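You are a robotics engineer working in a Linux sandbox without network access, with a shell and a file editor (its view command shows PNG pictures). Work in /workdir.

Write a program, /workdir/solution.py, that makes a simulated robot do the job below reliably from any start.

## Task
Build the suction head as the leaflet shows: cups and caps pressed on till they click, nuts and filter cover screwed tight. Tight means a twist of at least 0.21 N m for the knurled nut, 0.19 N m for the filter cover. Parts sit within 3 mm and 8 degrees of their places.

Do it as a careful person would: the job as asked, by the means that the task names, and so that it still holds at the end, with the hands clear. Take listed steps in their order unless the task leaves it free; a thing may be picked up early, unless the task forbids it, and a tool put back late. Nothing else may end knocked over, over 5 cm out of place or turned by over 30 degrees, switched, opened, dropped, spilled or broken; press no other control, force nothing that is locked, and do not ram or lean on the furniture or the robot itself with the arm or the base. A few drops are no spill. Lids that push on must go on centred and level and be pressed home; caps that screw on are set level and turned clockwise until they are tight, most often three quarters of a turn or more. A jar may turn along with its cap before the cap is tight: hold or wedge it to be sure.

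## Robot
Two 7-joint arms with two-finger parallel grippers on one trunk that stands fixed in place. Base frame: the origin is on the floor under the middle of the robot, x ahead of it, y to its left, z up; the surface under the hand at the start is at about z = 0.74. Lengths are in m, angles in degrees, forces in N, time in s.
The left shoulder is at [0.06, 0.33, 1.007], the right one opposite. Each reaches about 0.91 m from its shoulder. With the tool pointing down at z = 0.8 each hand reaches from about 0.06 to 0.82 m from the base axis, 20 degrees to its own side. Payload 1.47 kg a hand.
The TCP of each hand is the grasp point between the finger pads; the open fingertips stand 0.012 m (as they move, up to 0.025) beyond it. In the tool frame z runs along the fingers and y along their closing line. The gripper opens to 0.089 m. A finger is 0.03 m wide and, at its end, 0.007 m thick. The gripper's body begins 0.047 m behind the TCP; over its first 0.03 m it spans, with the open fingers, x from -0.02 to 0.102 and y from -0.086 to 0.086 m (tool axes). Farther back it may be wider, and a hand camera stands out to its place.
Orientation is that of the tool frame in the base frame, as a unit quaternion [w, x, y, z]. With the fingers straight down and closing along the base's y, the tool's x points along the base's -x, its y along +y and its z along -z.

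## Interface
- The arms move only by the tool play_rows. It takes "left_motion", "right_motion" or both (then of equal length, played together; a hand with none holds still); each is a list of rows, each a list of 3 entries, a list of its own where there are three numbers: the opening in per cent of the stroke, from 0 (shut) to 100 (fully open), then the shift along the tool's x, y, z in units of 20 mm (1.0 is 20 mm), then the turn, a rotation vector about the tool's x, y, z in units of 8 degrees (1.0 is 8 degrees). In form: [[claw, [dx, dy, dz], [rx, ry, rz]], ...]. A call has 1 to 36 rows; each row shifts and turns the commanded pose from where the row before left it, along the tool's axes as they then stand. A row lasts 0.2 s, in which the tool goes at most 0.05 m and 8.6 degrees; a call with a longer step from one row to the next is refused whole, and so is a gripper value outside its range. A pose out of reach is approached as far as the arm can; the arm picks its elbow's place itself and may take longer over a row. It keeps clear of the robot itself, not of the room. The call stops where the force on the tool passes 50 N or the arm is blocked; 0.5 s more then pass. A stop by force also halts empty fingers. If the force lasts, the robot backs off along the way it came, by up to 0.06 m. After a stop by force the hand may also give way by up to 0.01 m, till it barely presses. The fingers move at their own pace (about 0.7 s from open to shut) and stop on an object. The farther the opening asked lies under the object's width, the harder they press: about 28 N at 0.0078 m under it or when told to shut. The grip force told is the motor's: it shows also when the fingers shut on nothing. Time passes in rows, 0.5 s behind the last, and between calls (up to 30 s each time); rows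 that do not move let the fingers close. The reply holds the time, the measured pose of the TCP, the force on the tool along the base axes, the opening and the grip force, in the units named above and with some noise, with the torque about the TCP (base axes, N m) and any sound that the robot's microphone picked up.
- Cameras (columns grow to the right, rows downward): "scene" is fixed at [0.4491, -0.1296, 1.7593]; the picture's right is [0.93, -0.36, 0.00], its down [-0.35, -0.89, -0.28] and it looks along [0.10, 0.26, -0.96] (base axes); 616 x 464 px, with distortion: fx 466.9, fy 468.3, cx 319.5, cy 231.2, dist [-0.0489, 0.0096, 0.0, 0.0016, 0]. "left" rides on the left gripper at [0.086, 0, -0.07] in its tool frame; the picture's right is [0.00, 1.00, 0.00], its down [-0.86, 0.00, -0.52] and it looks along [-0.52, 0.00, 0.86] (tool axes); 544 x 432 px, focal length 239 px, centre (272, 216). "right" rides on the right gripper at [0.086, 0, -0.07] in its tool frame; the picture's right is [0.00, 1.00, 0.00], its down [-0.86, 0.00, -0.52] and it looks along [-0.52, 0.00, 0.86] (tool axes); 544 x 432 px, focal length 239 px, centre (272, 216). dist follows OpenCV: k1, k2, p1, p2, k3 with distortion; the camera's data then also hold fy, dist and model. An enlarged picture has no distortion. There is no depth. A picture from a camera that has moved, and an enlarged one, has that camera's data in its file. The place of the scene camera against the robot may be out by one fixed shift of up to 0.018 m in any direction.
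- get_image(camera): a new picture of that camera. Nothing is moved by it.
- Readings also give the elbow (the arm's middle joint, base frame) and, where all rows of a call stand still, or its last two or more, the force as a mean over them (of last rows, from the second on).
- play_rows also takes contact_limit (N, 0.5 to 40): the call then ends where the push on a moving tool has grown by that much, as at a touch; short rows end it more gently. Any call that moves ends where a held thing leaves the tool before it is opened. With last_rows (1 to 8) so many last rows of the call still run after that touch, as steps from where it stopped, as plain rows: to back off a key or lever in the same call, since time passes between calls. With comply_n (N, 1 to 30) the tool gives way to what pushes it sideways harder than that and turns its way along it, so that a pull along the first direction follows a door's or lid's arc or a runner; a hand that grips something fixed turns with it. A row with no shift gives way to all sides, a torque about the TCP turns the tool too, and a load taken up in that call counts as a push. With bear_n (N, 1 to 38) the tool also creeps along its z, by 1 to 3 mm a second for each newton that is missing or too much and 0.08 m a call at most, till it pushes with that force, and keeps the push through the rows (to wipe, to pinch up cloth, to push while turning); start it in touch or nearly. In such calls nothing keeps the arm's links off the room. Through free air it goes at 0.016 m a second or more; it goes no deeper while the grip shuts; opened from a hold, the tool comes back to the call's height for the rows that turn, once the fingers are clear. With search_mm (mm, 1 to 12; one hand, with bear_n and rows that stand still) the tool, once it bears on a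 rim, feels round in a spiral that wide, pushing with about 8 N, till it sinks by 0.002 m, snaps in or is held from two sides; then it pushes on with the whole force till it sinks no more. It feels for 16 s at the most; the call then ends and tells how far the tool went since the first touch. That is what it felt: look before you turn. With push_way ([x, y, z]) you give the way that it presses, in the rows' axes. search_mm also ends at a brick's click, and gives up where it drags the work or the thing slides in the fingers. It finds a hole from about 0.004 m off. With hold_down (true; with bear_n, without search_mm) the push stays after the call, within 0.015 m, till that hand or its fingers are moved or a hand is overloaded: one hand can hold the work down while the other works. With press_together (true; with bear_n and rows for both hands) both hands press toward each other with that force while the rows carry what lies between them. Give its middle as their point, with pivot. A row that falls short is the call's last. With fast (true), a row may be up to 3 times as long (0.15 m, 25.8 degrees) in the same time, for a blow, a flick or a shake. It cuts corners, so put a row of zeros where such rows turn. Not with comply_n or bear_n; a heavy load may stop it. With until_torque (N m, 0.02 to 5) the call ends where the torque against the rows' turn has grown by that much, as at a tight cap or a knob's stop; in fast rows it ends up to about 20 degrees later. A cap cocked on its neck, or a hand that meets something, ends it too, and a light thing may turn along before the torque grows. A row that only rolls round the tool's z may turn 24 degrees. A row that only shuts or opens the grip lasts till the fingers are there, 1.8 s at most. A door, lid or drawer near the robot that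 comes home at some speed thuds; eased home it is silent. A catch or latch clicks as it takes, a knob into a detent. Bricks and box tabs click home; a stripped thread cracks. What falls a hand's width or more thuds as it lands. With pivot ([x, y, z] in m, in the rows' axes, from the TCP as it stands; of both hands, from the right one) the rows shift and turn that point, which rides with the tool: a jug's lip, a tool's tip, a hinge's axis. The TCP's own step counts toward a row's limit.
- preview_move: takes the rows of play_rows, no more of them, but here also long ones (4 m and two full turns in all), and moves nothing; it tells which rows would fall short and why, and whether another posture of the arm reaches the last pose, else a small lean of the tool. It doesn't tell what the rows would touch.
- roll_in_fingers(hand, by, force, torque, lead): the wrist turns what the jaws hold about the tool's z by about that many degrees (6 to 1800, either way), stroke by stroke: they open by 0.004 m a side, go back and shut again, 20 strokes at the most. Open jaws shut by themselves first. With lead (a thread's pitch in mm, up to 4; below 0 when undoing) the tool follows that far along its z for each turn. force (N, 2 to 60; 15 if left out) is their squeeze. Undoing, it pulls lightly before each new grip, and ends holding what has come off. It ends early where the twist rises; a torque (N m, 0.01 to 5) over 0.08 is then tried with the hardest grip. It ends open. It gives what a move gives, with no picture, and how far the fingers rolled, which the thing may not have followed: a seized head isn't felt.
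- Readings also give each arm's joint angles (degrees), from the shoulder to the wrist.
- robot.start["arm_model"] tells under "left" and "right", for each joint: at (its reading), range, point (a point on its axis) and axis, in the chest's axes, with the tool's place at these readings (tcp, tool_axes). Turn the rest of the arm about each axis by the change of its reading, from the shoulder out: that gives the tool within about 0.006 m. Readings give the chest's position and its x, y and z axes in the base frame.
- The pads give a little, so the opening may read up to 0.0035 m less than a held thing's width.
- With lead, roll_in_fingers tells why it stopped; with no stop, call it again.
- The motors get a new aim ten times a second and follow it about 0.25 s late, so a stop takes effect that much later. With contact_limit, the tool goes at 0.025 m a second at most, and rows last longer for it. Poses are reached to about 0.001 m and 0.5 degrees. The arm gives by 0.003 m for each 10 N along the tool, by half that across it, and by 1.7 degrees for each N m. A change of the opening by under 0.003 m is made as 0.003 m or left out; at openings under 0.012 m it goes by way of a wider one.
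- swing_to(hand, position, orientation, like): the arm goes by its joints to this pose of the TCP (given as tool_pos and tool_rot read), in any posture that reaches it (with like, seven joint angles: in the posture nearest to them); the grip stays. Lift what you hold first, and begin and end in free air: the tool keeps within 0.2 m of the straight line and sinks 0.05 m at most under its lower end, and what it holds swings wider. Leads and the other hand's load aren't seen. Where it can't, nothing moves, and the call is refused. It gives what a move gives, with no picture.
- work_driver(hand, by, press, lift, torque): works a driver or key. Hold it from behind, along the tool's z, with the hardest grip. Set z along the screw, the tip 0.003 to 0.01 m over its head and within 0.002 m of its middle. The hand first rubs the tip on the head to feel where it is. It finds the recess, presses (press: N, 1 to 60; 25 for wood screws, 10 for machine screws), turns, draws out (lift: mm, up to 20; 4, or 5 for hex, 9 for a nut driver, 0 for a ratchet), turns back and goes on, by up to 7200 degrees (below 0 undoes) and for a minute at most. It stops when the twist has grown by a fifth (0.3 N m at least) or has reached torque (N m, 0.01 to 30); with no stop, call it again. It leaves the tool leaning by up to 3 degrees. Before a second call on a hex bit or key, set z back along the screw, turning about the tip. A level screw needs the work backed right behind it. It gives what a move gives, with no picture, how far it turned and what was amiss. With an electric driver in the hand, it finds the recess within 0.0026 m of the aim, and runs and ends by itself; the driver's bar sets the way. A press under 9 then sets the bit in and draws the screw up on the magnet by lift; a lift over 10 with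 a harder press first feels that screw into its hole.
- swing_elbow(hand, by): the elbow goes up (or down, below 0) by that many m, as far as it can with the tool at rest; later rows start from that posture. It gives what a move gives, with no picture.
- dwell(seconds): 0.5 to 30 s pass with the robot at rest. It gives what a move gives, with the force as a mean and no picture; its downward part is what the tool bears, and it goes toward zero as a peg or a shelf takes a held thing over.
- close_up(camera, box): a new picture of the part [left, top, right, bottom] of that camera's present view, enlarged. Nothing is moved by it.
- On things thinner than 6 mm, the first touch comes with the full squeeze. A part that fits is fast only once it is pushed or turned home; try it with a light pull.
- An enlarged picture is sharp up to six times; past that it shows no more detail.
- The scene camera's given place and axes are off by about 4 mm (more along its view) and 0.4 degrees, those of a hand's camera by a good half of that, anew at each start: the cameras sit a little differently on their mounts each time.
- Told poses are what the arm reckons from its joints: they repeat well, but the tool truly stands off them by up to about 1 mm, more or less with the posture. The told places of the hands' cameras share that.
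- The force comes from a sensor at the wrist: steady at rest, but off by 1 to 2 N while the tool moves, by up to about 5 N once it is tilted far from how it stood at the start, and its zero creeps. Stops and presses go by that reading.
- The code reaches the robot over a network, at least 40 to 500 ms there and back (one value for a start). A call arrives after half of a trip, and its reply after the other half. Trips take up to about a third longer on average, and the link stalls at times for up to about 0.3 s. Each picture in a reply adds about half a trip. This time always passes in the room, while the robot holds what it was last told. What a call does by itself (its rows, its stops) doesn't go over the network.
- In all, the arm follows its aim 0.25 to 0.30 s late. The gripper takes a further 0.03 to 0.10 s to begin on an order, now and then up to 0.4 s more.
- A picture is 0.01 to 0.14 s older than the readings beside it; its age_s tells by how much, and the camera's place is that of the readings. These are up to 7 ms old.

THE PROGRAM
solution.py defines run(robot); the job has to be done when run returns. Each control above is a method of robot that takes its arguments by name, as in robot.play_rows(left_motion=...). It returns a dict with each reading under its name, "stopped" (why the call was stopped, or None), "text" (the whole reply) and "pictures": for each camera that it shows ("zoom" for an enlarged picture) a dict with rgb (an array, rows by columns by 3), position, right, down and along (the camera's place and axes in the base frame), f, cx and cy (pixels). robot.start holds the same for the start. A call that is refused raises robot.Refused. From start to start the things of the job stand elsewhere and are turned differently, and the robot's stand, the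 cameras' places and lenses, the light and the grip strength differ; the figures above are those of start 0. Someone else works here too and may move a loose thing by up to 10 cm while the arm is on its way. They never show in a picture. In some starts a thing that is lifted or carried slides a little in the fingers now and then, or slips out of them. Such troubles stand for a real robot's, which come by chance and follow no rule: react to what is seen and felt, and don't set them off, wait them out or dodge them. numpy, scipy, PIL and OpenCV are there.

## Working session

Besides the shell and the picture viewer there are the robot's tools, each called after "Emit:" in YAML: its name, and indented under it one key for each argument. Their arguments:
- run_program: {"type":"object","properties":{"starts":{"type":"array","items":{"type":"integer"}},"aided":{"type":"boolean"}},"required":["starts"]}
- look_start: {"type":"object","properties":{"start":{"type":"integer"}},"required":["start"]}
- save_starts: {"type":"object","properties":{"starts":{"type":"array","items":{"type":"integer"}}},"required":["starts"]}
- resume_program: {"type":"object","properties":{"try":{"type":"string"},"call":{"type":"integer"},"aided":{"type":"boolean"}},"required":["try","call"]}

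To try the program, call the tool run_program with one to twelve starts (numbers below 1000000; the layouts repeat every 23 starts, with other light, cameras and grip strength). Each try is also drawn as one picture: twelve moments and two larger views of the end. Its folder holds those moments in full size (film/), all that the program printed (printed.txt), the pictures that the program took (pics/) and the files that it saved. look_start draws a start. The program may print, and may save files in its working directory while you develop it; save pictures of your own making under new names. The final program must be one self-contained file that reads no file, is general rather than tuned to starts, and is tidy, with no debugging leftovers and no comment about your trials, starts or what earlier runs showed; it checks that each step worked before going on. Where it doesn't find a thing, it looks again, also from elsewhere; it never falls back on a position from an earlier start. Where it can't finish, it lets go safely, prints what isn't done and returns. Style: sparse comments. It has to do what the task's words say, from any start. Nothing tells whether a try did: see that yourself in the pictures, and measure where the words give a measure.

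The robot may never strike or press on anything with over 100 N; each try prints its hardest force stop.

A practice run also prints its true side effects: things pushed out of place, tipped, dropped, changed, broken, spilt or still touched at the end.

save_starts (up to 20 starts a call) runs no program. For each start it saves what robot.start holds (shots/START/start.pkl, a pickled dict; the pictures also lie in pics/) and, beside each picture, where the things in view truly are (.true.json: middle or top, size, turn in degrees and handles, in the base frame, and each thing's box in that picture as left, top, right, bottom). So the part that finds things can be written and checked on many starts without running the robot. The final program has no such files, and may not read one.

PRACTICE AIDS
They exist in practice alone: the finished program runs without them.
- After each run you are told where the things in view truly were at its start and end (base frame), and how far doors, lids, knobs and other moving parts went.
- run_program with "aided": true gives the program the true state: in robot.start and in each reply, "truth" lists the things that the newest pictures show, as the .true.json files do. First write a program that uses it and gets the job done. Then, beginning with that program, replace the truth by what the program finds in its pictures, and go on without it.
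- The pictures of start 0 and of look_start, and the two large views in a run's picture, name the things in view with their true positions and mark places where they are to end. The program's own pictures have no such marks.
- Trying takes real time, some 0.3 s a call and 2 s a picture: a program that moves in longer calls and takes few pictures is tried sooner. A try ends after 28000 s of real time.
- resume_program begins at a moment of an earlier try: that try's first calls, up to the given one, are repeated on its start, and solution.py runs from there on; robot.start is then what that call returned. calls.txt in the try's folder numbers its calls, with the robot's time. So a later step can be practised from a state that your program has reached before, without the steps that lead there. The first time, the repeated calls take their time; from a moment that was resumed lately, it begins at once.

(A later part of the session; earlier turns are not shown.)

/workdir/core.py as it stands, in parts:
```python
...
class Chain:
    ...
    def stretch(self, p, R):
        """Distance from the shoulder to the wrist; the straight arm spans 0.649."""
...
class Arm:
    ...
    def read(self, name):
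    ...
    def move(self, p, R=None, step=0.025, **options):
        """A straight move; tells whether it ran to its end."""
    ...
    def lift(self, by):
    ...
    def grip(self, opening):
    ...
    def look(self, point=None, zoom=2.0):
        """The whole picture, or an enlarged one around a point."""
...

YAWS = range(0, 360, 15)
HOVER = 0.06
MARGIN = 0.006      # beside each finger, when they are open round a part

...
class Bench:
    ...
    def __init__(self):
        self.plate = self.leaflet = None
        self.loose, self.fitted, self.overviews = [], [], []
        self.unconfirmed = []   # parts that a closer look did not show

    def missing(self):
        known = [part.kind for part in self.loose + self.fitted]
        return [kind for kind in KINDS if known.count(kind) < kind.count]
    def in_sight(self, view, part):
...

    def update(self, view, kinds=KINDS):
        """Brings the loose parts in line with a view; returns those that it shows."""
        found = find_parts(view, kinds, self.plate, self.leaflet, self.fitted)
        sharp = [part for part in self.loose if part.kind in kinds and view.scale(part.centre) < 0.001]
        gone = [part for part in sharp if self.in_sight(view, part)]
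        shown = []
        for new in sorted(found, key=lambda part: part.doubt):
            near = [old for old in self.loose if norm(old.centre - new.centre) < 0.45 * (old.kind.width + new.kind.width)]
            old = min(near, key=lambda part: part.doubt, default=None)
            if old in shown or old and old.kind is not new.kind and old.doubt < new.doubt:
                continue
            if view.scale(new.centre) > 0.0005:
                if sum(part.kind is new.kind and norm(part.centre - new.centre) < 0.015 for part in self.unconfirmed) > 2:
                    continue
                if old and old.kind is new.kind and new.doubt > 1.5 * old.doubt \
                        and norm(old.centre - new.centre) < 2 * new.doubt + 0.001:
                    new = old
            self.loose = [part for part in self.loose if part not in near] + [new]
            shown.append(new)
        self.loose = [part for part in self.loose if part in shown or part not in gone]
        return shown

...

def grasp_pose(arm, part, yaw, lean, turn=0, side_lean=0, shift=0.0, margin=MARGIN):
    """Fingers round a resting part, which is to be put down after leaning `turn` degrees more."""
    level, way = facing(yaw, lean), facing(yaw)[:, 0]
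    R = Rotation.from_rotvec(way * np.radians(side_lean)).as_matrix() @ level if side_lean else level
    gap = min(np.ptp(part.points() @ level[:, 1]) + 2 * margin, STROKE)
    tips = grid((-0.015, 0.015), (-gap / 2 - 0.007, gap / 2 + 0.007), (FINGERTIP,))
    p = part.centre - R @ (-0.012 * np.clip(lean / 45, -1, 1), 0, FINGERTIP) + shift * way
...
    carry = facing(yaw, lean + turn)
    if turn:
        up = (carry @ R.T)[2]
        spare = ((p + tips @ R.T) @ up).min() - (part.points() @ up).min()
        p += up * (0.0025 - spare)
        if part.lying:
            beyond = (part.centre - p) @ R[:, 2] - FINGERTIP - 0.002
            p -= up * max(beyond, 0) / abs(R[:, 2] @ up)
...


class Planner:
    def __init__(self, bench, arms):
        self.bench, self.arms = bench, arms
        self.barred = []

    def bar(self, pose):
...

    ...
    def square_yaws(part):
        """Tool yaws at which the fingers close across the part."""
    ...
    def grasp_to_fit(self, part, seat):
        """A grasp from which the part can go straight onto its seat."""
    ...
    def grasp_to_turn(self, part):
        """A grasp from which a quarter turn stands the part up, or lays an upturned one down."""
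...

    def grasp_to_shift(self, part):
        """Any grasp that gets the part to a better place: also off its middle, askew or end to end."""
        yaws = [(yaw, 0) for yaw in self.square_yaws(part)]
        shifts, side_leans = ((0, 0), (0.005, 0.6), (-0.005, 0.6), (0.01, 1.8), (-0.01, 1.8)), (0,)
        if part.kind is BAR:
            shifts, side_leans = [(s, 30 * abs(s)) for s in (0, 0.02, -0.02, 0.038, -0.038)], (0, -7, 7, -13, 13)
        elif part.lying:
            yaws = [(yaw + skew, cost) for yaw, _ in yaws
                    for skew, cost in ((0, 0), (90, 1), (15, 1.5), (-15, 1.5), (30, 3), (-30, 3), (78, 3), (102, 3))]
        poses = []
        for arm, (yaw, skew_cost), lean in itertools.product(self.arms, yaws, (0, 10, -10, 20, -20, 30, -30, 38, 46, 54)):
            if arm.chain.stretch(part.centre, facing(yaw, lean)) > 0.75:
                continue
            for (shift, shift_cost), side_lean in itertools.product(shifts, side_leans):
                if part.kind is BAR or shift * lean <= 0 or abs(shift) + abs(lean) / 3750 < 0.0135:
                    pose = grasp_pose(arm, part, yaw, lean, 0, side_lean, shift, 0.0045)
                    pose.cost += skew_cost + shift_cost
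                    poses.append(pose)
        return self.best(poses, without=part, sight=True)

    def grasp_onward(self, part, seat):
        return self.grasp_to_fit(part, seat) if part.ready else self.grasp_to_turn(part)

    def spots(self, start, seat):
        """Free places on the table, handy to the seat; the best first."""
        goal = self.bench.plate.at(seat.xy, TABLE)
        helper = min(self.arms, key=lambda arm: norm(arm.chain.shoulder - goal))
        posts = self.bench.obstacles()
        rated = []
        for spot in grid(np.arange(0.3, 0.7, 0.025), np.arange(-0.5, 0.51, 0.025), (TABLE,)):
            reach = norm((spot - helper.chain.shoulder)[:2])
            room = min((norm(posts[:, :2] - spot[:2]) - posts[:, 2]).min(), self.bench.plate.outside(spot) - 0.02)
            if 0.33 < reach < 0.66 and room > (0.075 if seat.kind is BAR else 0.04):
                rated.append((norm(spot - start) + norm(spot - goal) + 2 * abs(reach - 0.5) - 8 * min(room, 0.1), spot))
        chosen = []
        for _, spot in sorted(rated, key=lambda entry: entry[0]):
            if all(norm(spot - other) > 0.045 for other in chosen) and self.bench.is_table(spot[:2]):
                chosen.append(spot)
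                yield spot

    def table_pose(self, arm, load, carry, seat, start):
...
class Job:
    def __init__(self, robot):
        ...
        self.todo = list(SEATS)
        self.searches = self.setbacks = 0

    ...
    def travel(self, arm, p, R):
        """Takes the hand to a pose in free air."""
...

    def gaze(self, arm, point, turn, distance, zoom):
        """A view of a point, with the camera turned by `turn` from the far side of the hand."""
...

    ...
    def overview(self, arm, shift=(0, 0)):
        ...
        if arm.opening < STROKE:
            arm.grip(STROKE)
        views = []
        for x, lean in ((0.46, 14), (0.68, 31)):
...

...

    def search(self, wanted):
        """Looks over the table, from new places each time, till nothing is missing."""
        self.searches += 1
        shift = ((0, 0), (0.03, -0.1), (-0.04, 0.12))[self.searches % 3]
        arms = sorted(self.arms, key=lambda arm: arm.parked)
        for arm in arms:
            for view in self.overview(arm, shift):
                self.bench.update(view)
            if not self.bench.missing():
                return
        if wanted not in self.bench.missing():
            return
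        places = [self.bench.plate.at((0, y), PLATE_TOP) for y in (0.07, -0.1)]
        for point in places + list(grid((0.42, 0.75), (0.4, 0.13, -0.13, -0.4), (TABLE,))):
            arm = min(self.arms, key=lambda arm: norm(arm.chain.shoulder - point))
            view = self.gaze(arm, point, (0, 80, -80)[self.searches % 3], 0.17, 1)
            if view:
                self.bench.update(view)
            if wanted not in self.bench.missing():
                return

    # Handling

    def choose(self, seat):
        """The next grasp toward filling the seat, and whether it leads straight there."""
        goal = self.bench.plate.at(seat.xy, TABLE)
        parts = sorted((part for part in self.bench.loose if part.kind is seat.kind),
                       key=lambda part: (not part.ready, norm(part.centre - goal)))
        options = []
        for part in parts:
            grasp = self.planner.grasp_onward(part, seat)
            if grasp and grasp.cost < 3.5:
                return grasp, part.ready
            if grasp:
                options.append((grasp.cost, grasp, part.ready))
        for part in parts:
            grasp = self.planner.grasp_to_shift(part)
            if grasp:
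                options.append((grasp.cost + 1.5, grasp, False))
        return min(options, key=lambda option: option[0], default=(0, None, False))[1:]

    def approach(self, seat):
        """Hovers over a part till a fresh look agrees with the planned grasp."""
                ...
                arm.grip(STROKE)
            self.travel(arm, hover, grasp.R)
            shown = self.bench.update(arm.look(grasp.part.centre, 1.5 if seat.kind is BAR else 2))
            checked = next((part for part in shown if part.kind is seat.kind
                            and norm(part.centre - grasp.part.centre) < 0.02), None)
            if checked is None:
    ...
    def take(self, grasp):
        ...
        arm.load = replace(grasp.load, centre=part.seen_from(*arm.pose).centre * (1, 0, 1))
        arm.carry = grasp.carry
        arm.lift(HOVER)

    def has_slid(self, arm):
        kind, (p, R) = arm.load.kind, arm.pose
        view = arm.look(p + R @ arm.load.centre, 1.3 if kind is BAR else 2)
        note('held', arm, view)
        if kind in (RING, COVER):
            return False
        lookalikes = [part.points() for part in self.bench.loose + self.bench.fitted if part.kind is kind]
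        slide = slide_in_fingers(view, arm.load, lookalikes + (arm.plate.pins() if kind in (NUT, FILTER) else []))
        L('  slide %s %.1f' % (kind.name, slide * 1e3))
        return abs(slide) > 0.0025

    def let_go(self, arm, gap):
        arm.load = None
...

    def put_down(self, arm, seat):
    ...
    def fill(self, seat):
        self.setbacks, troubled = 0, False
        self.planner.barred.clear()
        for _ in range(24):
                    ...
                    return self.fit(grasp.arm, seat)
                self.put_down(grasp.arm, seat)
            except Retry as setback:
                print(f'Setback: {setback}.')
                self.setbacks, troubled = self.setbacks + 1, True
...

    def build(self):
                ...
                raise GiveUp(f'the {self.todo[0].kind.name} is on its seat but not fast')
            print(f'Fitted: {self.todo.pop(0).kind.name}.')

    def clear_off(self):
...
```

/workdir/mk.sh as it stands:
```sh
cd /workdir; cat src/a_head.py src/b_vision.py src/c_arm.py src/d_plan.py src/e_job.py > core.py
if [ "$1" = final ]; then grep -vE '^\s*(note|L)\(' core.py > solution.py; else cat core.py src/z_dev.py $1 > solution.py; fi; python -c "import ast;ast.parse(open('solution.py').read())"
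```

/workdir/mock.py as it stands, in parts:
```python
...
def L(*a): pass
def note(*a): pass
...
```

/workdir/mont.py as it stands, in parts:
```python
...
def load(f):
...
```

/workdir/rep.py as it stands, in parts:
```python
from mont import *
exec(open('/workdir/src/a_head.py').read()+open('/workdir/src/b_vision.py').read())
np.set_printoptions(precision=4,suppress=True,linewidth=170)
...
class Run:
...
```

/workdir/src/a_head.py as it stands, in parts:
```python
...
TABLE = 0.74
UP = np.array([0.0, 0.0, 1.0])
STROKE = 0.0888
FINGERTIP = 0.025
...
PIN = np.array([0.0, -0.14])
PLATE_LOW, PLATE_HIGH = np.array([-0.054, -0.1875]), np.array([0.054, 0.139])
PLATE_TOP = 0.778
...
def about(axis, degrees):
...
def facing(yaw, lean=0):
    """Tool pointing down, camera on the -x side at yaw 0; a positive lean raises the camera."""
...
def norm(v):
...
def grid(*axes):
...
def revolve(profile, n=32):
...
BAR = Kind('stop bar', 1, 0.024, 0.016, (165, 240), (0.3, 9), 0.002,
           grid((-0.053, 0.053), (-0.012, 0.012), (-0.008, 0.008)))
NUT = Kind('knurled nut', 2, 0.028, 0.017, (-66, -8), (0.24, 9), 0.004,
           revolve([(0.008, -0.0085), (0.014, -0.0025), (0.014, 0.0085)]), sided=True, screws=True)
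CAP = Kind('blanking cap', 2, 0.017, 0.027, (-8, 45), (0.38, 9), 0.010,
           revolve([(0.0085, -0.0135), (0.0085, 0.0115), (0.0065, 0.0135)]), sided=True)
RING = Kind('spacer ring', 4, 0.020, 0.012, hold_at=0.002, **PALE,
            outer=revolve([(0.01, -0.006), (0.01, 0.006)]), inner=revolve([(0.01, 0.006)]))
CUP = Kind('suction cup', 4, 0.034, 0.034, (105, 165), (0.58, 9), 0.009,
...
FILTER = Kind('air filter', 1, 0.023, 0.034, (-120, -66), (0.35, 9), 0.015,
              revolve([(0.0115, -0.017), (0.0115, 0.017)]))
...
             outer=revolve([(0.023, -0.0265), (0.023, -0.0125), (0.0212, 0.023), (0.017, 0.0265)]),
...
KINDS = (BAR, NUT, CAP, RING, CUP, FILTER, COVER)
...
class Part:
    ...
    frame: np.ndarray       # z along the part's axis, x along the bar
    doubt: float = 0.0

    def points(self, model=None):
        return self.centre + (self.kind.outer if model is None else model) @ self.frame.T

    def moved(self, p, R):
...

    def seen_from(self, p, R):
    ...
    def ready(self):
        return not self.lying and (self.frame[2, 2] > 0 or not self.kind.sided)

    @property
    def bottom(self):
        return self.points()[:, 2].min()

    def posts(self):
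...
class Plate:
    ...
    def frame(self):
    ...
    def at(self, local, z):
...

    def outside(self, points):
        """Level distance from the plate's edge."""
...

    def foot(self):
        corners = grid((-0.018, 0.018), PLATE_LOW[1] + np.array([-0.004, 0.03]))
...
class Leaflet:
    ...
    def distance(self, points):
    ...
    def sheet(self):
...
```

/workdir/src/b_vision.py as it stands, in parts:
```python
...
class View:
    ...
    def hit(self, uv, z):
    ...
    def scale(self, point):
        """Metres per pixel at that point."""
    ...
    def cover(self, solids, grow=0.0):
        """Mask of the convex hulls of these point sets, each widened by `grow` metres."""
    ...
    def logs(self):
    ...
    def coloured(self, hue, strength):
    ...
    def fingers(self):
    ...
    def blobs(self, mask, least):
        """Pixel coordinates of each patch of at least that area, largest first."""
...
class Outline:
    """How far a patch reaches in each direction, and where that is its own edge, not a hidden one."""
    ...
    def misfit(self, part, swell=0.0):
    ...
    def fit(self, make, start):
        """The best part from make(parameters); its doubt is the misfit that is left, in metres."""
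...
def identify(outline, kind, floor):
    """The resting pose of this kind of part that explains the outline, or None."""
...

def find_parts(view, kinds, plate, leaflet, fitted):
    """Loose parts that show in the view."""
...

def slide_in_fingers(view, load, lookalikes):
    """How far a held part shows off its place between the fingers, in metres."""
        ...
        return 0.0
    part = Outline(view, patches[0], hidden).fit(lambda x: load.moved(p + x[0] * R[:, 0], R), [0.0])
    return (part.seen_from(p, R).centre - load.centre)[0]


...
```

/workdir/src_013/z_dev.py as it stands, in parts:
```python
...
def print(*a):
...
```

View /workdir/view/a.png

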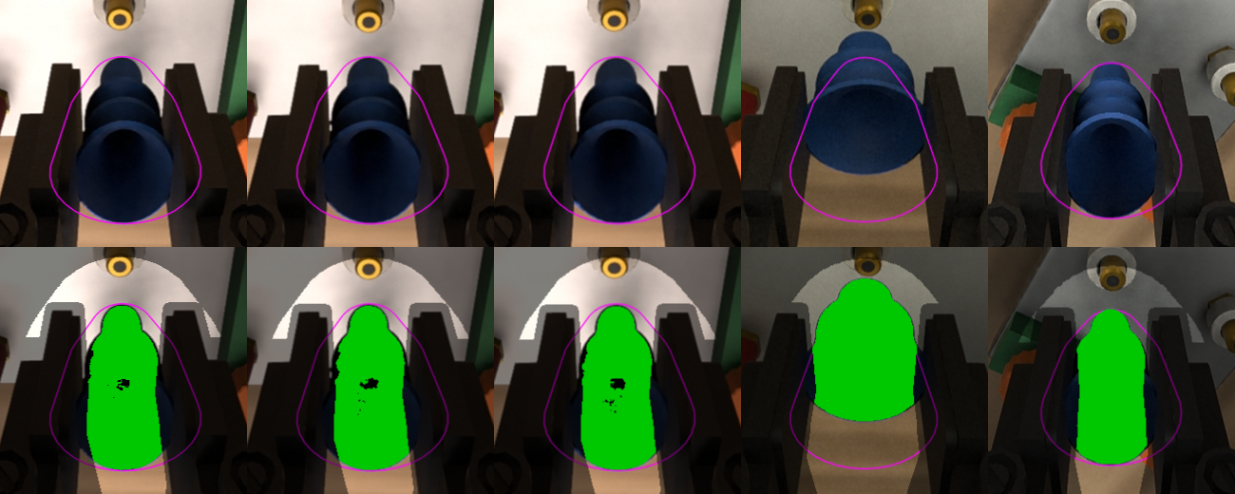

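```bash
cd /workdir && cp -r src src_019 && python - <<'EOF'
def sub(path, old, new):
    s=open(path).read(); assert s.count(old)==1, (path, s.count(old), old); open(path,'w').write(s.replace(old,new))
def between(path, a, b, new):
    s=open(path).read(); i=s.index(a); j=s.index(b,i); open(path,'w').write(s[:i]+new+s[j:])
A,B,C,D,E=['src/%s.py'%n for n in ('a_head','b_vision','c_arm','d_plan','e_job')]
sub(A,"""    doubt: float = 0.0

""","""    doubt: float = 0.0
    propped: bool = False   # leaning on something

""")
sub(A,"""        return not self.lying and (self.frame[2, 2] > 0 or not self.kind.sided)
""","""        return not self.lying and (self.frame[2, 2] > 0 or not self.kind.sided)

    @property
    def astray(self):
        return self.propped or self.bottom > TABLE + 0.01
""")
between(A,"    def outside(self","    def foot(self",'''    def beyond(self, points):
        """Level way from the plate's edge out to the points."""
        local = (points[..., :2] - self.xy) @ self.frame[:2, :2]
        return (local - local.clip(PLATE_LOW, PLATE_HIGH)) @ self.frame[:, :2].T

    def outside(self, points):
        return norm(self.beyond(points))

    def face(self, inset=0.0):
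        return self.at(grid(*zip(PLATE_LOW + inset, PLATE_HIGH - inset)), PLATE_TOP)

    def block(self):
        return np.vstack([self.face(), self.face() - 0.015 * UP])

    def boss(self):
        return self.at(PIN, 0) + revolve([(0.018, PLATE_TOP), (0.018, 0.787)])

''')
between(B,"def find_parts(","def slide_in_fingers",'''def relief(view, region):
    """What stands out by its edges from a smooth surface."""
    slope = ndimage.gaussian_gradient_magnitude(view.logs[..., 2], 0.7 * view.pixel) * view.pixel
    edges = ndimage.binary_closing((slope > 0.012) & region, iterations=2)
    return ndimage.binary_erosion(ndimage.binary_fill_holes(edges), iterations=2)


def find_patches(view, plate, leaflet, fitted, stray):
    """(kind, outline, whether it shows over the plate) of each patch that may be a loose part."""
    slack = view.camera.slack
    known = view.fingers() | view.cover([part.points() for part in fitted], slack + 0.001)
    block = view.cover([plate.block(), plate.foot()], slack)
    face = view.cover([plate.face(0.002)])
    paper = view.cover([leaflet.sheet()] if leaflet else [], slack)
    pins = view.cover(plate.pins(), slack)
    size, least = int(3 * view.pixel) | 1, 20 * view.pixel ** 2
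    colours = {kind: ndimage.binary_opening(view.coloured(kind.hue, kind.strength), np.ones((size, size)))
               for kind in (BAR, NUT, CAP, CUP, FILTER)}
    for kind in KINDS:
        others = np.any([mask for k, mask in colours.items() if k is not kind], axis=0)
        barred = known | pins if kind in (NUT, FILTER) else known
        if kind not in colours:
            barred = known | pins | ndimage.binary_dilation(others, iterations=size)
            if kind is stray:
                bare = face & ~barred & ~view.cover([plate.boss()], slack)
                for pixels in view.blobs(relief(view, bare), 3 * least)[:8]:
                    yield kind, Outline(view, pixels, ~bare), True
            barred = barred | block | paper
        for pixels in view.blobs(view.coloured(kind.hue, kind.strength) & ~barred, least)[:25]:
            u, v = pixels.astype(int).T
            over = face[v, u].mean() > 0.1
            yield kind, Outline(view, pixels, barred | others | pins | (block & ~over)), over


def fit_freely(outlines, kind, guess):
    """The pose of a part, however it leans, from its outlines in several views; or None."""
    def make(x):
        return Part(kind, x[:3], Rotation.from_rotvec(x[3:]).as_matrix(), propped=True)

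    def residuals(x):
        return np.concatenate([outline.misfit(make(x)) for outline in outlines])

    turns = (Rotation.from_euler('xyz', (25, 15, 10), degrees=True) * Rotation.create_group('T')).as_rotvec()
    best = min((least_squares(residuals, [*guess, *turn], loss='soft_l1', x_scale=[0.01] * 3 + [1] * 3, max_nfev=40)
                for turn in turns), key=lambda fit: fit.cost)
    part = make(best.x)
    part.doubt = np.sqrt((best.fun ** 2).sum() / sum(outline.free.sum() for outline in outlines)) \\
        * outlines[-1].view.scale(part.centre)
    if kind is BAR:     # a quarter turn about its length leaves much the same outline
        part.frame = max((part.frame @ about('x', roll) for roll in (0, 180)), key=lambda frame: frame[2, 2])
    return part if part.doubt < 0.0012 and TABLE - 0.004 < part.bottom < 0.83 else None


''')
sub(B,"""    if kind is BAR:     # a quarter turn about its length leaves much the same outline
        part.frame = max((part.frame @ about('x', roll) for roll in (0, 180)), key=lambda frame: frame[2, 2])
""","")
sub(B,"""    part = Outline(view, patches[0], hidden).fit(lambda x: load.moved(p + x[0] * R[:, 0], R), [0.0])
    return (part.seen_from(p, R).centre - load.centre)[0]
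""","""    squashed = R * (1, min(1, (view.gap + 0.002) / load.kind.width), 1)
    part = Outline(view, patches[0], hidden).fit(lambda x: load.moved(p + x[0] * R[:, 0], squashed), [0.0])
    return (part.seen_from(p, R).centre - load.centre)[0]
""")
sub(D,"""        self.unconfirmed = []   # parts that a closer look did not show
""","""        self.unconfirmed = []   # parts that a closer look did not show
        self.stray = None       # the kind of part that has been dropped, and may be anywhere
        self.clues = []         # outlines of that kind which no resting pose explains
""")
between(D,"    def update(self","        shown = []",'''    def in_reach(self, point):
        on_paper = self.leaflet and self.leaflet.distance(point[None])[0] < 0.004
        return 0.15 < point[0] < 1.0 and abs(point[1]) < 0.7 and not on_paper

    def is_clue(self, outline):
        view, point = outline.view, outline.view.hit(outline.middle, PLATE_TOP - 0.01)
        u, v = outline.middle.astype(int)
        area = outline.area * view.scale(point) ** 2 / np.sort(np.ptp(self.stray.outer, axis=0))[1:].prod()
        return 0.2 < area < 1.6 and outline.free.sum() > 10 and self.in_reach(point) \\
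            and not view.cover([part.points() for part in self.loose], 0.003)[v, u]

    def find_parts(self, view):
        found = []
        lost = self.stray in self.missing() or any(part.astray for part in self.loose)
        stray = self.stray if lost else None
        for kind, outline, over in find_patches(view, self.plate, self.leaflet, self.fitted, stray):
            floors = [TABLE] * (not over) + [PLATE_TOP] * (kind is stray)
            parts = [part for part in (identify(outline, kind, floor) for floor in floors) if part
                     and self.in_reach(part.centre) and not (part.astray and self.plate.outside(part.centre))]
            if parts:
                found.append(min(parts, key=lambda part: part.doubt))
            elif kind is stray and self.is_clue(outline):
                self.clues.append(outline)
        return found

    def update(self, view):
        """Brings the loose parts in line with a view; returns those that it shows."""
        found = self.find_parts(view)
        gone = [part for part in self.loose if view.scale(part.centre) < 0.001 and self.in_sight(view, part)]
''')
sub(D,"floors = [TABLE] * (not over) +","floors = [TABLE] * int(not over) +")
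sub(D,"""class Planner:
""",'''def bite(grasp):
    """How much of the part's line of contact lies between the pads."""
    part = grasp.part.seen_from(grasp.p, grasp.R)
    line = part.frame[:, 0] * np.ptp(BAR.outer[:, 0]) if part.kind is BAR else part.frame[:, 2] * part.kind.height
    if abs(line[1]) > 0.7 * norm(line):
        line = np.array([part.kind.width, 0, 0])
    x, _, z = (part.centre + np.outer(np.linspace(-0.5, 0.5, 40), line)).T
    return norm(line) * np.mean((np.abs(x) < 0.013) & (-0.005 < z) & (z < FINGERTIP - 0.001))


class Planner:
''')
between(D,"    def grasp_to_shift(","    def spots(",'''    def grasp_to_shift(self, part):
        """Any grasp that gets the part to a better place: also off its middle, askew or end to end."""
        skews, shifts, side_leans, dear = [(0, 0)], [0.005, 0.01], [0], 170
        if part.kind is BAR:
            shifts, side_leans, dear = [0.02, 0.038], [0, -7, 7, -13, 13], 30
        elif part.lying:
            skews += [(90, 1), (13, 1.5), (-13, 1.5), (78, 3), (102, 3)]
            shifts += [0.014, 0.018, 0.022]
        offsets = grid([0, *shifts, *np.negative(shifts)], side_leans, (0, 0.007, 0.014) if part.astray else (0,))
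        poses = []
        for arm, yaw, (skew, cost), lean in itertools.product(self.arms, self.square_yaws(part), skews, LEANS):
            if arm.chain.stretch(part.centre, facing(yaw + skew, lean)) > 0.75:
                continue
            for shift, side_lean, rise in offsets:
                pose = grasp_pose(arm, part, yaw + skew, lean, 0, side_lean, shift, rise, 0.0045)
                pose.cost += cost + dear * abs(shift) + 100 * rise
                if bite(pose) > 0.0055:
                    poses.append(pose)
        return self.best(poses, without=part, sight=not part.propped)

    def grasp_onward(self, part, seat):
        if part.propped:
            return None
        return self.grasp_to_fit(part, seat) if part.ready else self.grasp_to_turn(part)

    def next_grasp(self, parts, seat, shifted):
        """The next grasp toward filling the seat and whether it leads straight there, or None."""
        options = []
        for part in parts:
            grasp = self.grasp_onward(part, seat)
            if grasp and grasp.cost < 3.5:
                return grasp, part.ready
            if grasp:
                options.append((grasp.cost, grasp, part.ready))
        for part in parts:
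            grasp = self.grasp_to_shift(part)
            if grasp:
                options.append((grasp.cost + 1.5 * (1 + shifted), grasp, False))
        return min(options, key=lambda option: option[0])[1:] if options else None

''')
sub(D,"side_lean=0, shift=0.0, margin=MARGIN):","side_lean=0, shift=0.0, rise=0.0, margin=MARGIN):")
sub(D,"""    p[2] = part.bottom + (0.0018 if part.lying or turn or side_lean else part.kind.hold_at) - (tips @ R[2]).min()
""","""    low = part.lying or part.propped or turn or side_lean
    p[2] = part.bottom + rise + (0.0018 if low else part.kind.hold_at) - (tips @ R[2]).min()
""")
sub(D,"YAWS = range(0, 360, 15)\n","YAWS = range(0, 360, 15)\nLEANS = (0, 10, -10, 20, -20, 30, -30, 38, 46, 54)\n")
between(E,"    def search(self","    # Handling",'''    def search(self, wanted):
        """Looks over the table, from new places each time, till nothing is missing."""
        self.searches += 1
        self.bench.clues = []
        shift = ((0, 0), (0.03, -0.1), (-0.04, 0.12))[self.searches % 3]
        for arm in sorted(self.arms, key=lambda arm: arm.parked):
            for view in self.overview(arm, shift):
                self.bench.update(view)
            if not self.bench.missing():
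                return
        places = [self.bench.plate.at((0, y), PLATE_TOP) for y in (0.08, -0.02, -0.12)]
        for point in places + list(grid((0.42, 0.75), (0.4, 0.13, -0.13, -0.4), (TABLE,))):
            if wanted not in self.bench.missing():
                return
            near = point[2] > TABLE
            view = self.gaze(self.nearest(point), point, (0, 80, -80)[self.searches % 3], 0.17 - 0.04 * near, 1 + near / 2)
            if view:
                self.bench.update(view)
            if point is places[-1] or not near:
                self.follow_clues()

    def follow_clues(self):
        """Looks at unexplained patches from several sides, to find a dropped part that leans on something."""
        bench, tried = self.bench, []
        for clue in sorted(bench.clues, key=lambda outline: -outline.free.sum()):
            point = clue.view.hit(clue.middle, PLATE_TOP - 0.005)
            if bench.stray not in bench.missing() or len(tried) > 2 or any(norm(point - old) < 0.04 for old in tried):
                continue
            tried.append(point)
            outlines = []
            for turn in (0, 110, -110, 55, -55):
                bench.clues = []
                view = self.gaze(self.nearest(point), point, turn, 0.12, 1.5) if len(outlines) < 3 else None
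                if view:
                    bench.update(view)
                if bench.stray not in bench.missing():
                    return
                near = [outline for outline in bench.clues if norm(view.hit(outline.middle, point[2]) - point) < 0.04]
                outlines += sorted(near, key=lambda outline: -outline.area)[:1]
            part = len(outlines) > 1 and fit_freely(outlines, bench.stray, point)
            if part:
                bench.loose.append(part)
        bench.clues = []

''')
sub(E,"""    def gaze(self""","""    def nearest(self, point):
        return min(self.arms, key=lambda arm: norm(arm.chain.shoulder - point))

    def gaze(self""")
between(E,"    def choose(self","    def approach(",'''    def choose(self, seat):
        goal = self.bench.plate.at(seat.xy, TABLE)
        parts = sorted((part for part in self.bench.loose if part.kind is seat.kind),
                       key=lambda part: (not part.ready, norm(part.centre - goal)))
        return (self.planner.next_grasp([part for part in parts if part.astray], seat, self.shifted)
                or self.planner.next_grasp([part for part in parts if not part.astray], seat, self.shifted)
                or (None, False))

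''')
sub(E,"""            self.travel(arm, hover, grasp.R)
            shown""","""            self.travel(arm, hover, grasp.R)
            if grasp.part.propped:
                return grasp, direct
            shown""")
sub(E,"""        arm.carry = grasp.carry
""","""        arm.carry = grasp.carry
        if part.bottom < PLATE_TOP - 0.01 and arm.plate.outside(part.points()).min() < 0.003:
            out = arm.plate.beyond(grasp.p)
            arm.move(arm.aim[0] + 0.02 * out / max(norm(out), 0.001) + 0.001 * UP, step=0.005)
""")
sub(E,"self.searches = self.setbacks = 0","self.searches = self.setbacks = self.shifted = 0")
sub(E,"""        self.setbacks, troubled = 0, False
""","""        self.setbacks, self.shifted, troubled = 0, 0, False
""")
sub(E,"""                self.put_down(grasp.arm, seat)
            except""","""                self.put_down(grasp.arm, seat)
                self.shifted += 1
            except""")
sub(E,"""        arm.grip(STROKE)
        arm.lift(max(0.92""","""        self.bench.stray = seat.kind
        arm.grip(STROKE)
        arm.lift(max(0.92""")
sub(E,"""            print(f'Fitted: {self.todo.pop(0).kind.name}.')
""","""            kind = self.todo.pop(0).kind
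            print(f'Fitted: {kind.name}.')
            if all(seat.kind is not kind for seat in self.todo):
                self.bench.loose = [part for part in self.bench.loose if not part.astray]
""")
between(E,"    def has_slid(","    def let_go(",'''    def has_slid(self, arm):
        kind, (p, R) = arm.load.kind, arm.pose
        if kind in (RING, COVER):
            return False
        view = arm.look(p + R @ arm.load.centre, 1.3 if kind is BAR else 2)
        note('held', arm, view)
        lookalikes = [part.points() for part in self.bench.loose + self.bench.fitted if part.kind is kind]
        slide = slide_in_fingers(view, arm.load, lookalikes + (arm.plate.pins() if kind in (NUT, FILTER) else []))
        L('  slide %s %.1f' % (kind.name, slide * 1e3))
        return abs(slide) > 0.0025

''')
EOF
sh mk.sh; cat > t8.py <<'EOF'
from rep import *
for st in (112,113,115,117):
  R=Run(19,st); fitted=[]; out=[]
  for n in R.notes:
    if n[0]=='seated' and n[4][0]=='suction cup': fitted.append(Part(CUP,n[4][1],n[4][2]).points())
    if n[0]=='held' and n[3][0]=='suction cup':
      v=R.view(n[1]); out.append(slide_in_fingers(v,Part(CUP,n[3][1],n[3][2]),fitted))
  print(st,np.array(out)*1e3)
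EOF
python t8.py; python mock.py 22 20 3 12| cut -c1-250
```

```text
112 [ 1.2934  0.4995  2.2254 -0.2126 -0.0845 -0.1526]
113 [-0.8046  0.2131 -0.1155  0.1064]
115 [ 0.0453  0.1943  0.1021 -0.0913]
117 [0.3862 0.5676 0.3734 0.0036]
22 cpu10 sim774 barL0* nutL0* nutL-10 nutL0* capL60 capL0* capR0(5) capL60 capL0* ringL0* ringL0* ringR12* ringL0* cupL0* cupR18* cupR0* cupR0* filterR0* coverR0*
20 cpu20 sim441 barL0* nutL10 nutL0* nutL20 nutL0* capL0 capL60 capL0* Setback: no blanking cap was found where it can be taken. Setback: no blanking cap was found where it can be taken. Setback: no blanking cap was found where it can be taken. Setba
3 cpu20 sim825 barR18* nutL0* nutL0 nutL0* capR0 capR60 capR0* capR0 capR60 capR0* ringL-12* ringL0* ringL-6* ringL-6* cupR0* cupR0* cupR0* cupR0* filterR0* coverR0*
12 cpu10 sim772 barR20 barL0* nutL0* nutL0* capR60 capL0* capR-30 capR0* ringL0* ringL-6* ringL0* ringL54(6) ringL0* cupL6* cupL0* cupR0* cupR6* IK![ 0.789 -0.213  0.895] filterR18* coverR0*
```

```bash
cd /workdir && ls && wc -l src/*.py && cat mk.sh && cat src/a_head.py
```

```text
ba0.py
bias.py
cal4.pkl
cal8.pkl
col.py
core.py
covfit.py
dbg.py
e1.py
e2.py
e3.py
e4.py
e5.py
e6.py
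geo0.py
held.py
lg.sh
lib0.py
m0.txt
m1.txt
mk.sh
mock.py
mont.py
only_survey.py
ov.py
pics
plates.pkl
plates.py
prof.py
recal.py
rep.py
runs
shots
show_held.py
sol_013.py
solution.py
src
src_012
src_013
src_019
start0
t1.py
t2.py
t3.py
t4.py
t5.py
t6.py
t7.py
t8.py
t_cap.py
t_cap2.py
t_cap3.py
t_share.py
t_vis.py
truth.py
view
  215 src/a_head.py
  340 src/b_vision.py
  211 src/c_arm.py
  331 src/d_plan.py
  489 src/e_job.py
   53 src/z_dev.py
 1639 total
cd /workdir; cat src/a_head.py src/b_vision.py src/c_arm.py src/d_plan.py src/e_job.py > core.py
if [ "$1" = final ]; then grep -vE '^\s*(note|L)\(' core.py > solution.py; else cat core.py src/z_dev.py $1 > solution.py; fi; python -c "import ast;ast.parse(open('solution.py').read())"
"""Builds the suction head: stop bar, nuts, caps, spacer rings, cups, air filter, filter cover."""
import itertools
from dataclasses import dataclass, replace
from functools import cached_property, lru_cache

import cv2
import numpy as np
from scipy import ndimage
from scipy.optimize import least_squares
from scipy.spatial.transform import Rotation

TABLE = 0.74
UP = np.array([0.0, 0.0, 1.0])
STROKE = 0.0888
FINGERTIP = 0.025
CAMERA = np.array([0.086, 0.0, -0.07])
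CAMERA_AXES = np.array([[0, -0.8557, -0.5175], [1, 0, 0], [0, -0.5175, 0.8557]])

# The manifold plate, measured from the middle of its six nipples; heights are in the base frame.
NIPPLES = np.array([(x, y) for y in (0, 0.06, -0.06) for x in (0.03, -0.03)])
STUDS = np.array([(0.034, 0.12), (-0.034, 0.12)])
PIN = np.array([0.0, -0.14])
PLATE_LOW, PLATE_HIGH = np.array([-0.054, -0.1875]), np.array([0.054, 0.139])
PLATE_TOP = 0.778
NIPPLE_TIP = 0.8055
PIN_TIP = 0.809


class Retry(Exception):
    """A step went wrong in a way that a fresh look and another go may mend."""


class GiveUp(Exception):
    """The job cannot be finished."""


def about(axis, degrees):
    return Rotation.from_euler(axis, degrees, degrees=True).as_matrix()


@lru_cache(maxsize=4096)
def facing(yaw, lean=0):
    """Tool pointing down, camera on the -x side at yaw 0; a positive lean raises the camera."""
    return about('z', yaw) @ np.diag([-1.0, 1, -1]) @ about('y', lean)


def bearing(v):
    return float(np.degrees(np.arctan2(v[1], v[0])))


def angle_between(a, b):
    return float(np.degrees(np.arccos(np.clip((np.trace(a.T @ b) - 1) / 2, -1, 1))))


def norm(v):
    return np.linalg.norm(v, axis=-1)


def grid(*axes):
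    return np.array(list(itertools.product(*axes)), float)


def revolve(profile, n=32):
    a = np.arange(n) * 2 * np.pi / n
    return np.vstack([np.c_[r * np.cos(a), r * np.sin(a), np.full(n, z)] for r, z in profile])


@dataclass(eq=False)
class Kind:
    name: str
    count: int
    width: float
    height: float
    hue: tuple              # range of the colour's direction from that of the table, degrees
    strength: tuple         # range of its distance from that of the table
    hold_at: float          # height of the fingertips over the part's underside
    outer: np.ndarray
    inner: np.ndarray = None    # what always shows, where the rest may blend into the table
    sided: bool = False
    screws: bool = False
    gives: float = 0.004    # how far the full grip may close under its width
    lies_at: float = 90.0   # tilt of its axis when it is on its side


PALE = dict(hue=(95, 175), strength=(0.13, 0.55))
BAR = Kind('stop bar', 1, 0.024, 0.016, (165, 240), (0.3, 9), 0.002,
           grid((-0.053, 0.053), (-0.012, 0.012), (-0.008, 0.008)))
NUT = Kind('knurled nut', 2, 0.028, 0.017, (-66, -8), (0.24, 9), 0.004,
           revolve([(0.008, -0.0085), (0.014, -0.0025), (0.014, 0.0085)]), sided=True, screws=True)
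CAP = Kind('blanking cap', 2, 0.017, 0.027, (-8, 45), (0.38, 9), 0.010,
           revolve([(0.0085, -0.0135), (0.0085, 0.0115), (0.0065, 0.0135)]), sided=True)
RING = Kind('spacer ring', 4, 0.020, 0.012, hold_at=0.002, **PALE,
            outer=revolve([(0.01, -0.006), (0.01, 0.006)]), inner=revolve([(0.01, 0.006)]))
CUP = Kind('suction cup', 4, 0.034, 0.034, (105, 165), (0.58, 9), 0.009,
           revolve([(0.009, -0.017), (0.0144, -0.0017), (0.017, 0.017)]), sided=True, gives=0.022, lies_at=80)
FILTER = Kind('air filter', 1, 0.023, 0.034, (-120, -66), (0.35, 9), 0.015,
              revolve([(0.0115, -0.017), (0.0115, 0.017)]))
COVER = Kind('filter cover', 1, 0.046, 0.053, hold_at=0.020, sided=True, screws=True, gives=0.009, **PALE,
             outer=revolve([(0.023, -0.0265), (0.023, -0.0125), (0.0212, 0.023), (0.017, 0.0265)]),
             inner=revolve([(0.0207, 0.0225), (0.017, 0.0265)]))
KINDS = (BAR, NUT, CAP, RING, CUP, FILTER, COVER)


@dataclass(eq=False)
class Part:
    kind: Kind
    centre: np.ndarray
    frame: np.ndarray       # z along the part's axis, x along the bar
    doubt: float = 0.0
    propped: bool = False   # leaning on something

    def points(self, model=None):
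        return self.centre + (self.kind.outer if model is None else model) @ self.frame.T

    def moved(self, p, R):
        return replace(self, centre=p + R @ self.centre, frame=R @ self.frame)

    def seen_from(self, p, R):
        return self.moved(-R.T @ p, R.T)

    @property
    def lying(self):
        return abs(self.frame[2, 2]) < 0.7

    @property
    def ready(self):
        return not self.lying and (self.frame[2, 2] > 0 or not self.kind.sided)

    @property
    def astray(self):
        return self.propped or self.bottom > TABLE + 0.01

    @property
    def bottom(self):
        return self.points()[:, 2].min()

    def posts(self):
        """Upright cylinders (x, y, radius, top) that cover the part."""
        top, r = self.points()[:, 2].max(), self.kind.width / 2
        if self.kind is BAR:
            line, r = np.outer(np.linspace(-0.046, 0.046, 9), self.frame[:, 0]), r + 0.0015
        elif self.lying:
            line = np.outer(np.array([-1, 0, 1]) * max(self.kind.height / 2 - r / 2, 0), self.frame[:, 2])
            r += 0.001
        else:
            line = np.zeros((1, 3))
        return [(x, y, r, top) for x, y, _ in self.centre + line]


def resting(kind, xy, yaw, tip, floor):
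    """A part on a level surface, tipped over by that many degrees."""
    frame = about('z', yaw) @ about('x' if kind is BAR else 'y', tip)
    return Part(kind, np.array([xy[0], xy[1], floor - (kind.outer @ frame[2]).min()]), frame)


@dataclass
class Plate:
    xy: np.ndarray
    yaw: float

    @cached_property
    def frame(self):
        return about('z', self.yaw)

    def at(self, local, z):
        xy = self.xy + np.asarray(local) @ self.frame[:2, :2].T
        return np.concatenate([xy, np.full(xy.shape[:-1] + (1,), z)], axis=-1)

    def beyond(self, points):
        """Level way from the plate's edge out to the points."""
        local = (points[..., :2] - self.xy) @ self.frame[:2, :2]
        return (local - local.clip(PLATE_LOW, PLATE_HIGH)) @ self.frame[:, :2].T

    def outside(self, points):
        return norm(self.beyond(points))

    def face(self, inset=0.0):
        return self.at(grid(*zip(PLATE_LOW + inset, PLATE_HIGH - inset)), PLATE_TOP)

    def block(self):
        return np.vstack([self.face(), self.face() - 0.015 * UP])

    def boss(self):
        return self.at(PIN, 0) + revolve([(0.018, PLATE_TOP), (0.018, 0.787)])

    def foot(self):
        corners = grid((-0.018, 0.018), PLATE_LOW[1] + np.array([-0.004, 0.03]))
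        return np.vstack([self.at(corners, TABLE), self.at(corners, 0.76)])

    def pins(self):
        shape = revolve([(0.0105, PLATE_TOP), (0.0105, 0.784), (0.005, PIN_TIP)], 8)
        return [self.at(xy, 0) + shape for xy in (*NIPPLES, *STUDS, PIN)]


@dataclass
class Leaflet:
    ends: np.ndarray        # of its lower edge, right to left

    @cached_property
    def axes(self):
        along = (self.ends[1] - self.ends[0]) / norm(self.ends[1] - self.ends[0])
        return along, np.cross(along, UP)

    def distance(self, points):
        along, back = self.axes
        d = points - self.ends[0]
        side = np.maximum(-d @ along, (points - self.ends[1]) @ along)
        front = d[:, 2] * np.sin(np.radians(25)) - d @ back * np.cos(np.radians(25))
        return np.hypot(np.maximum(side, 0), np.maximum(front, 0))

    def sheet(self):
        return np.vstack([self.ends, self.ends + 0.12 * self.axes[1] + 0.17 * UP,
                          self.ends + 0.2 * self.axes[1]])
```

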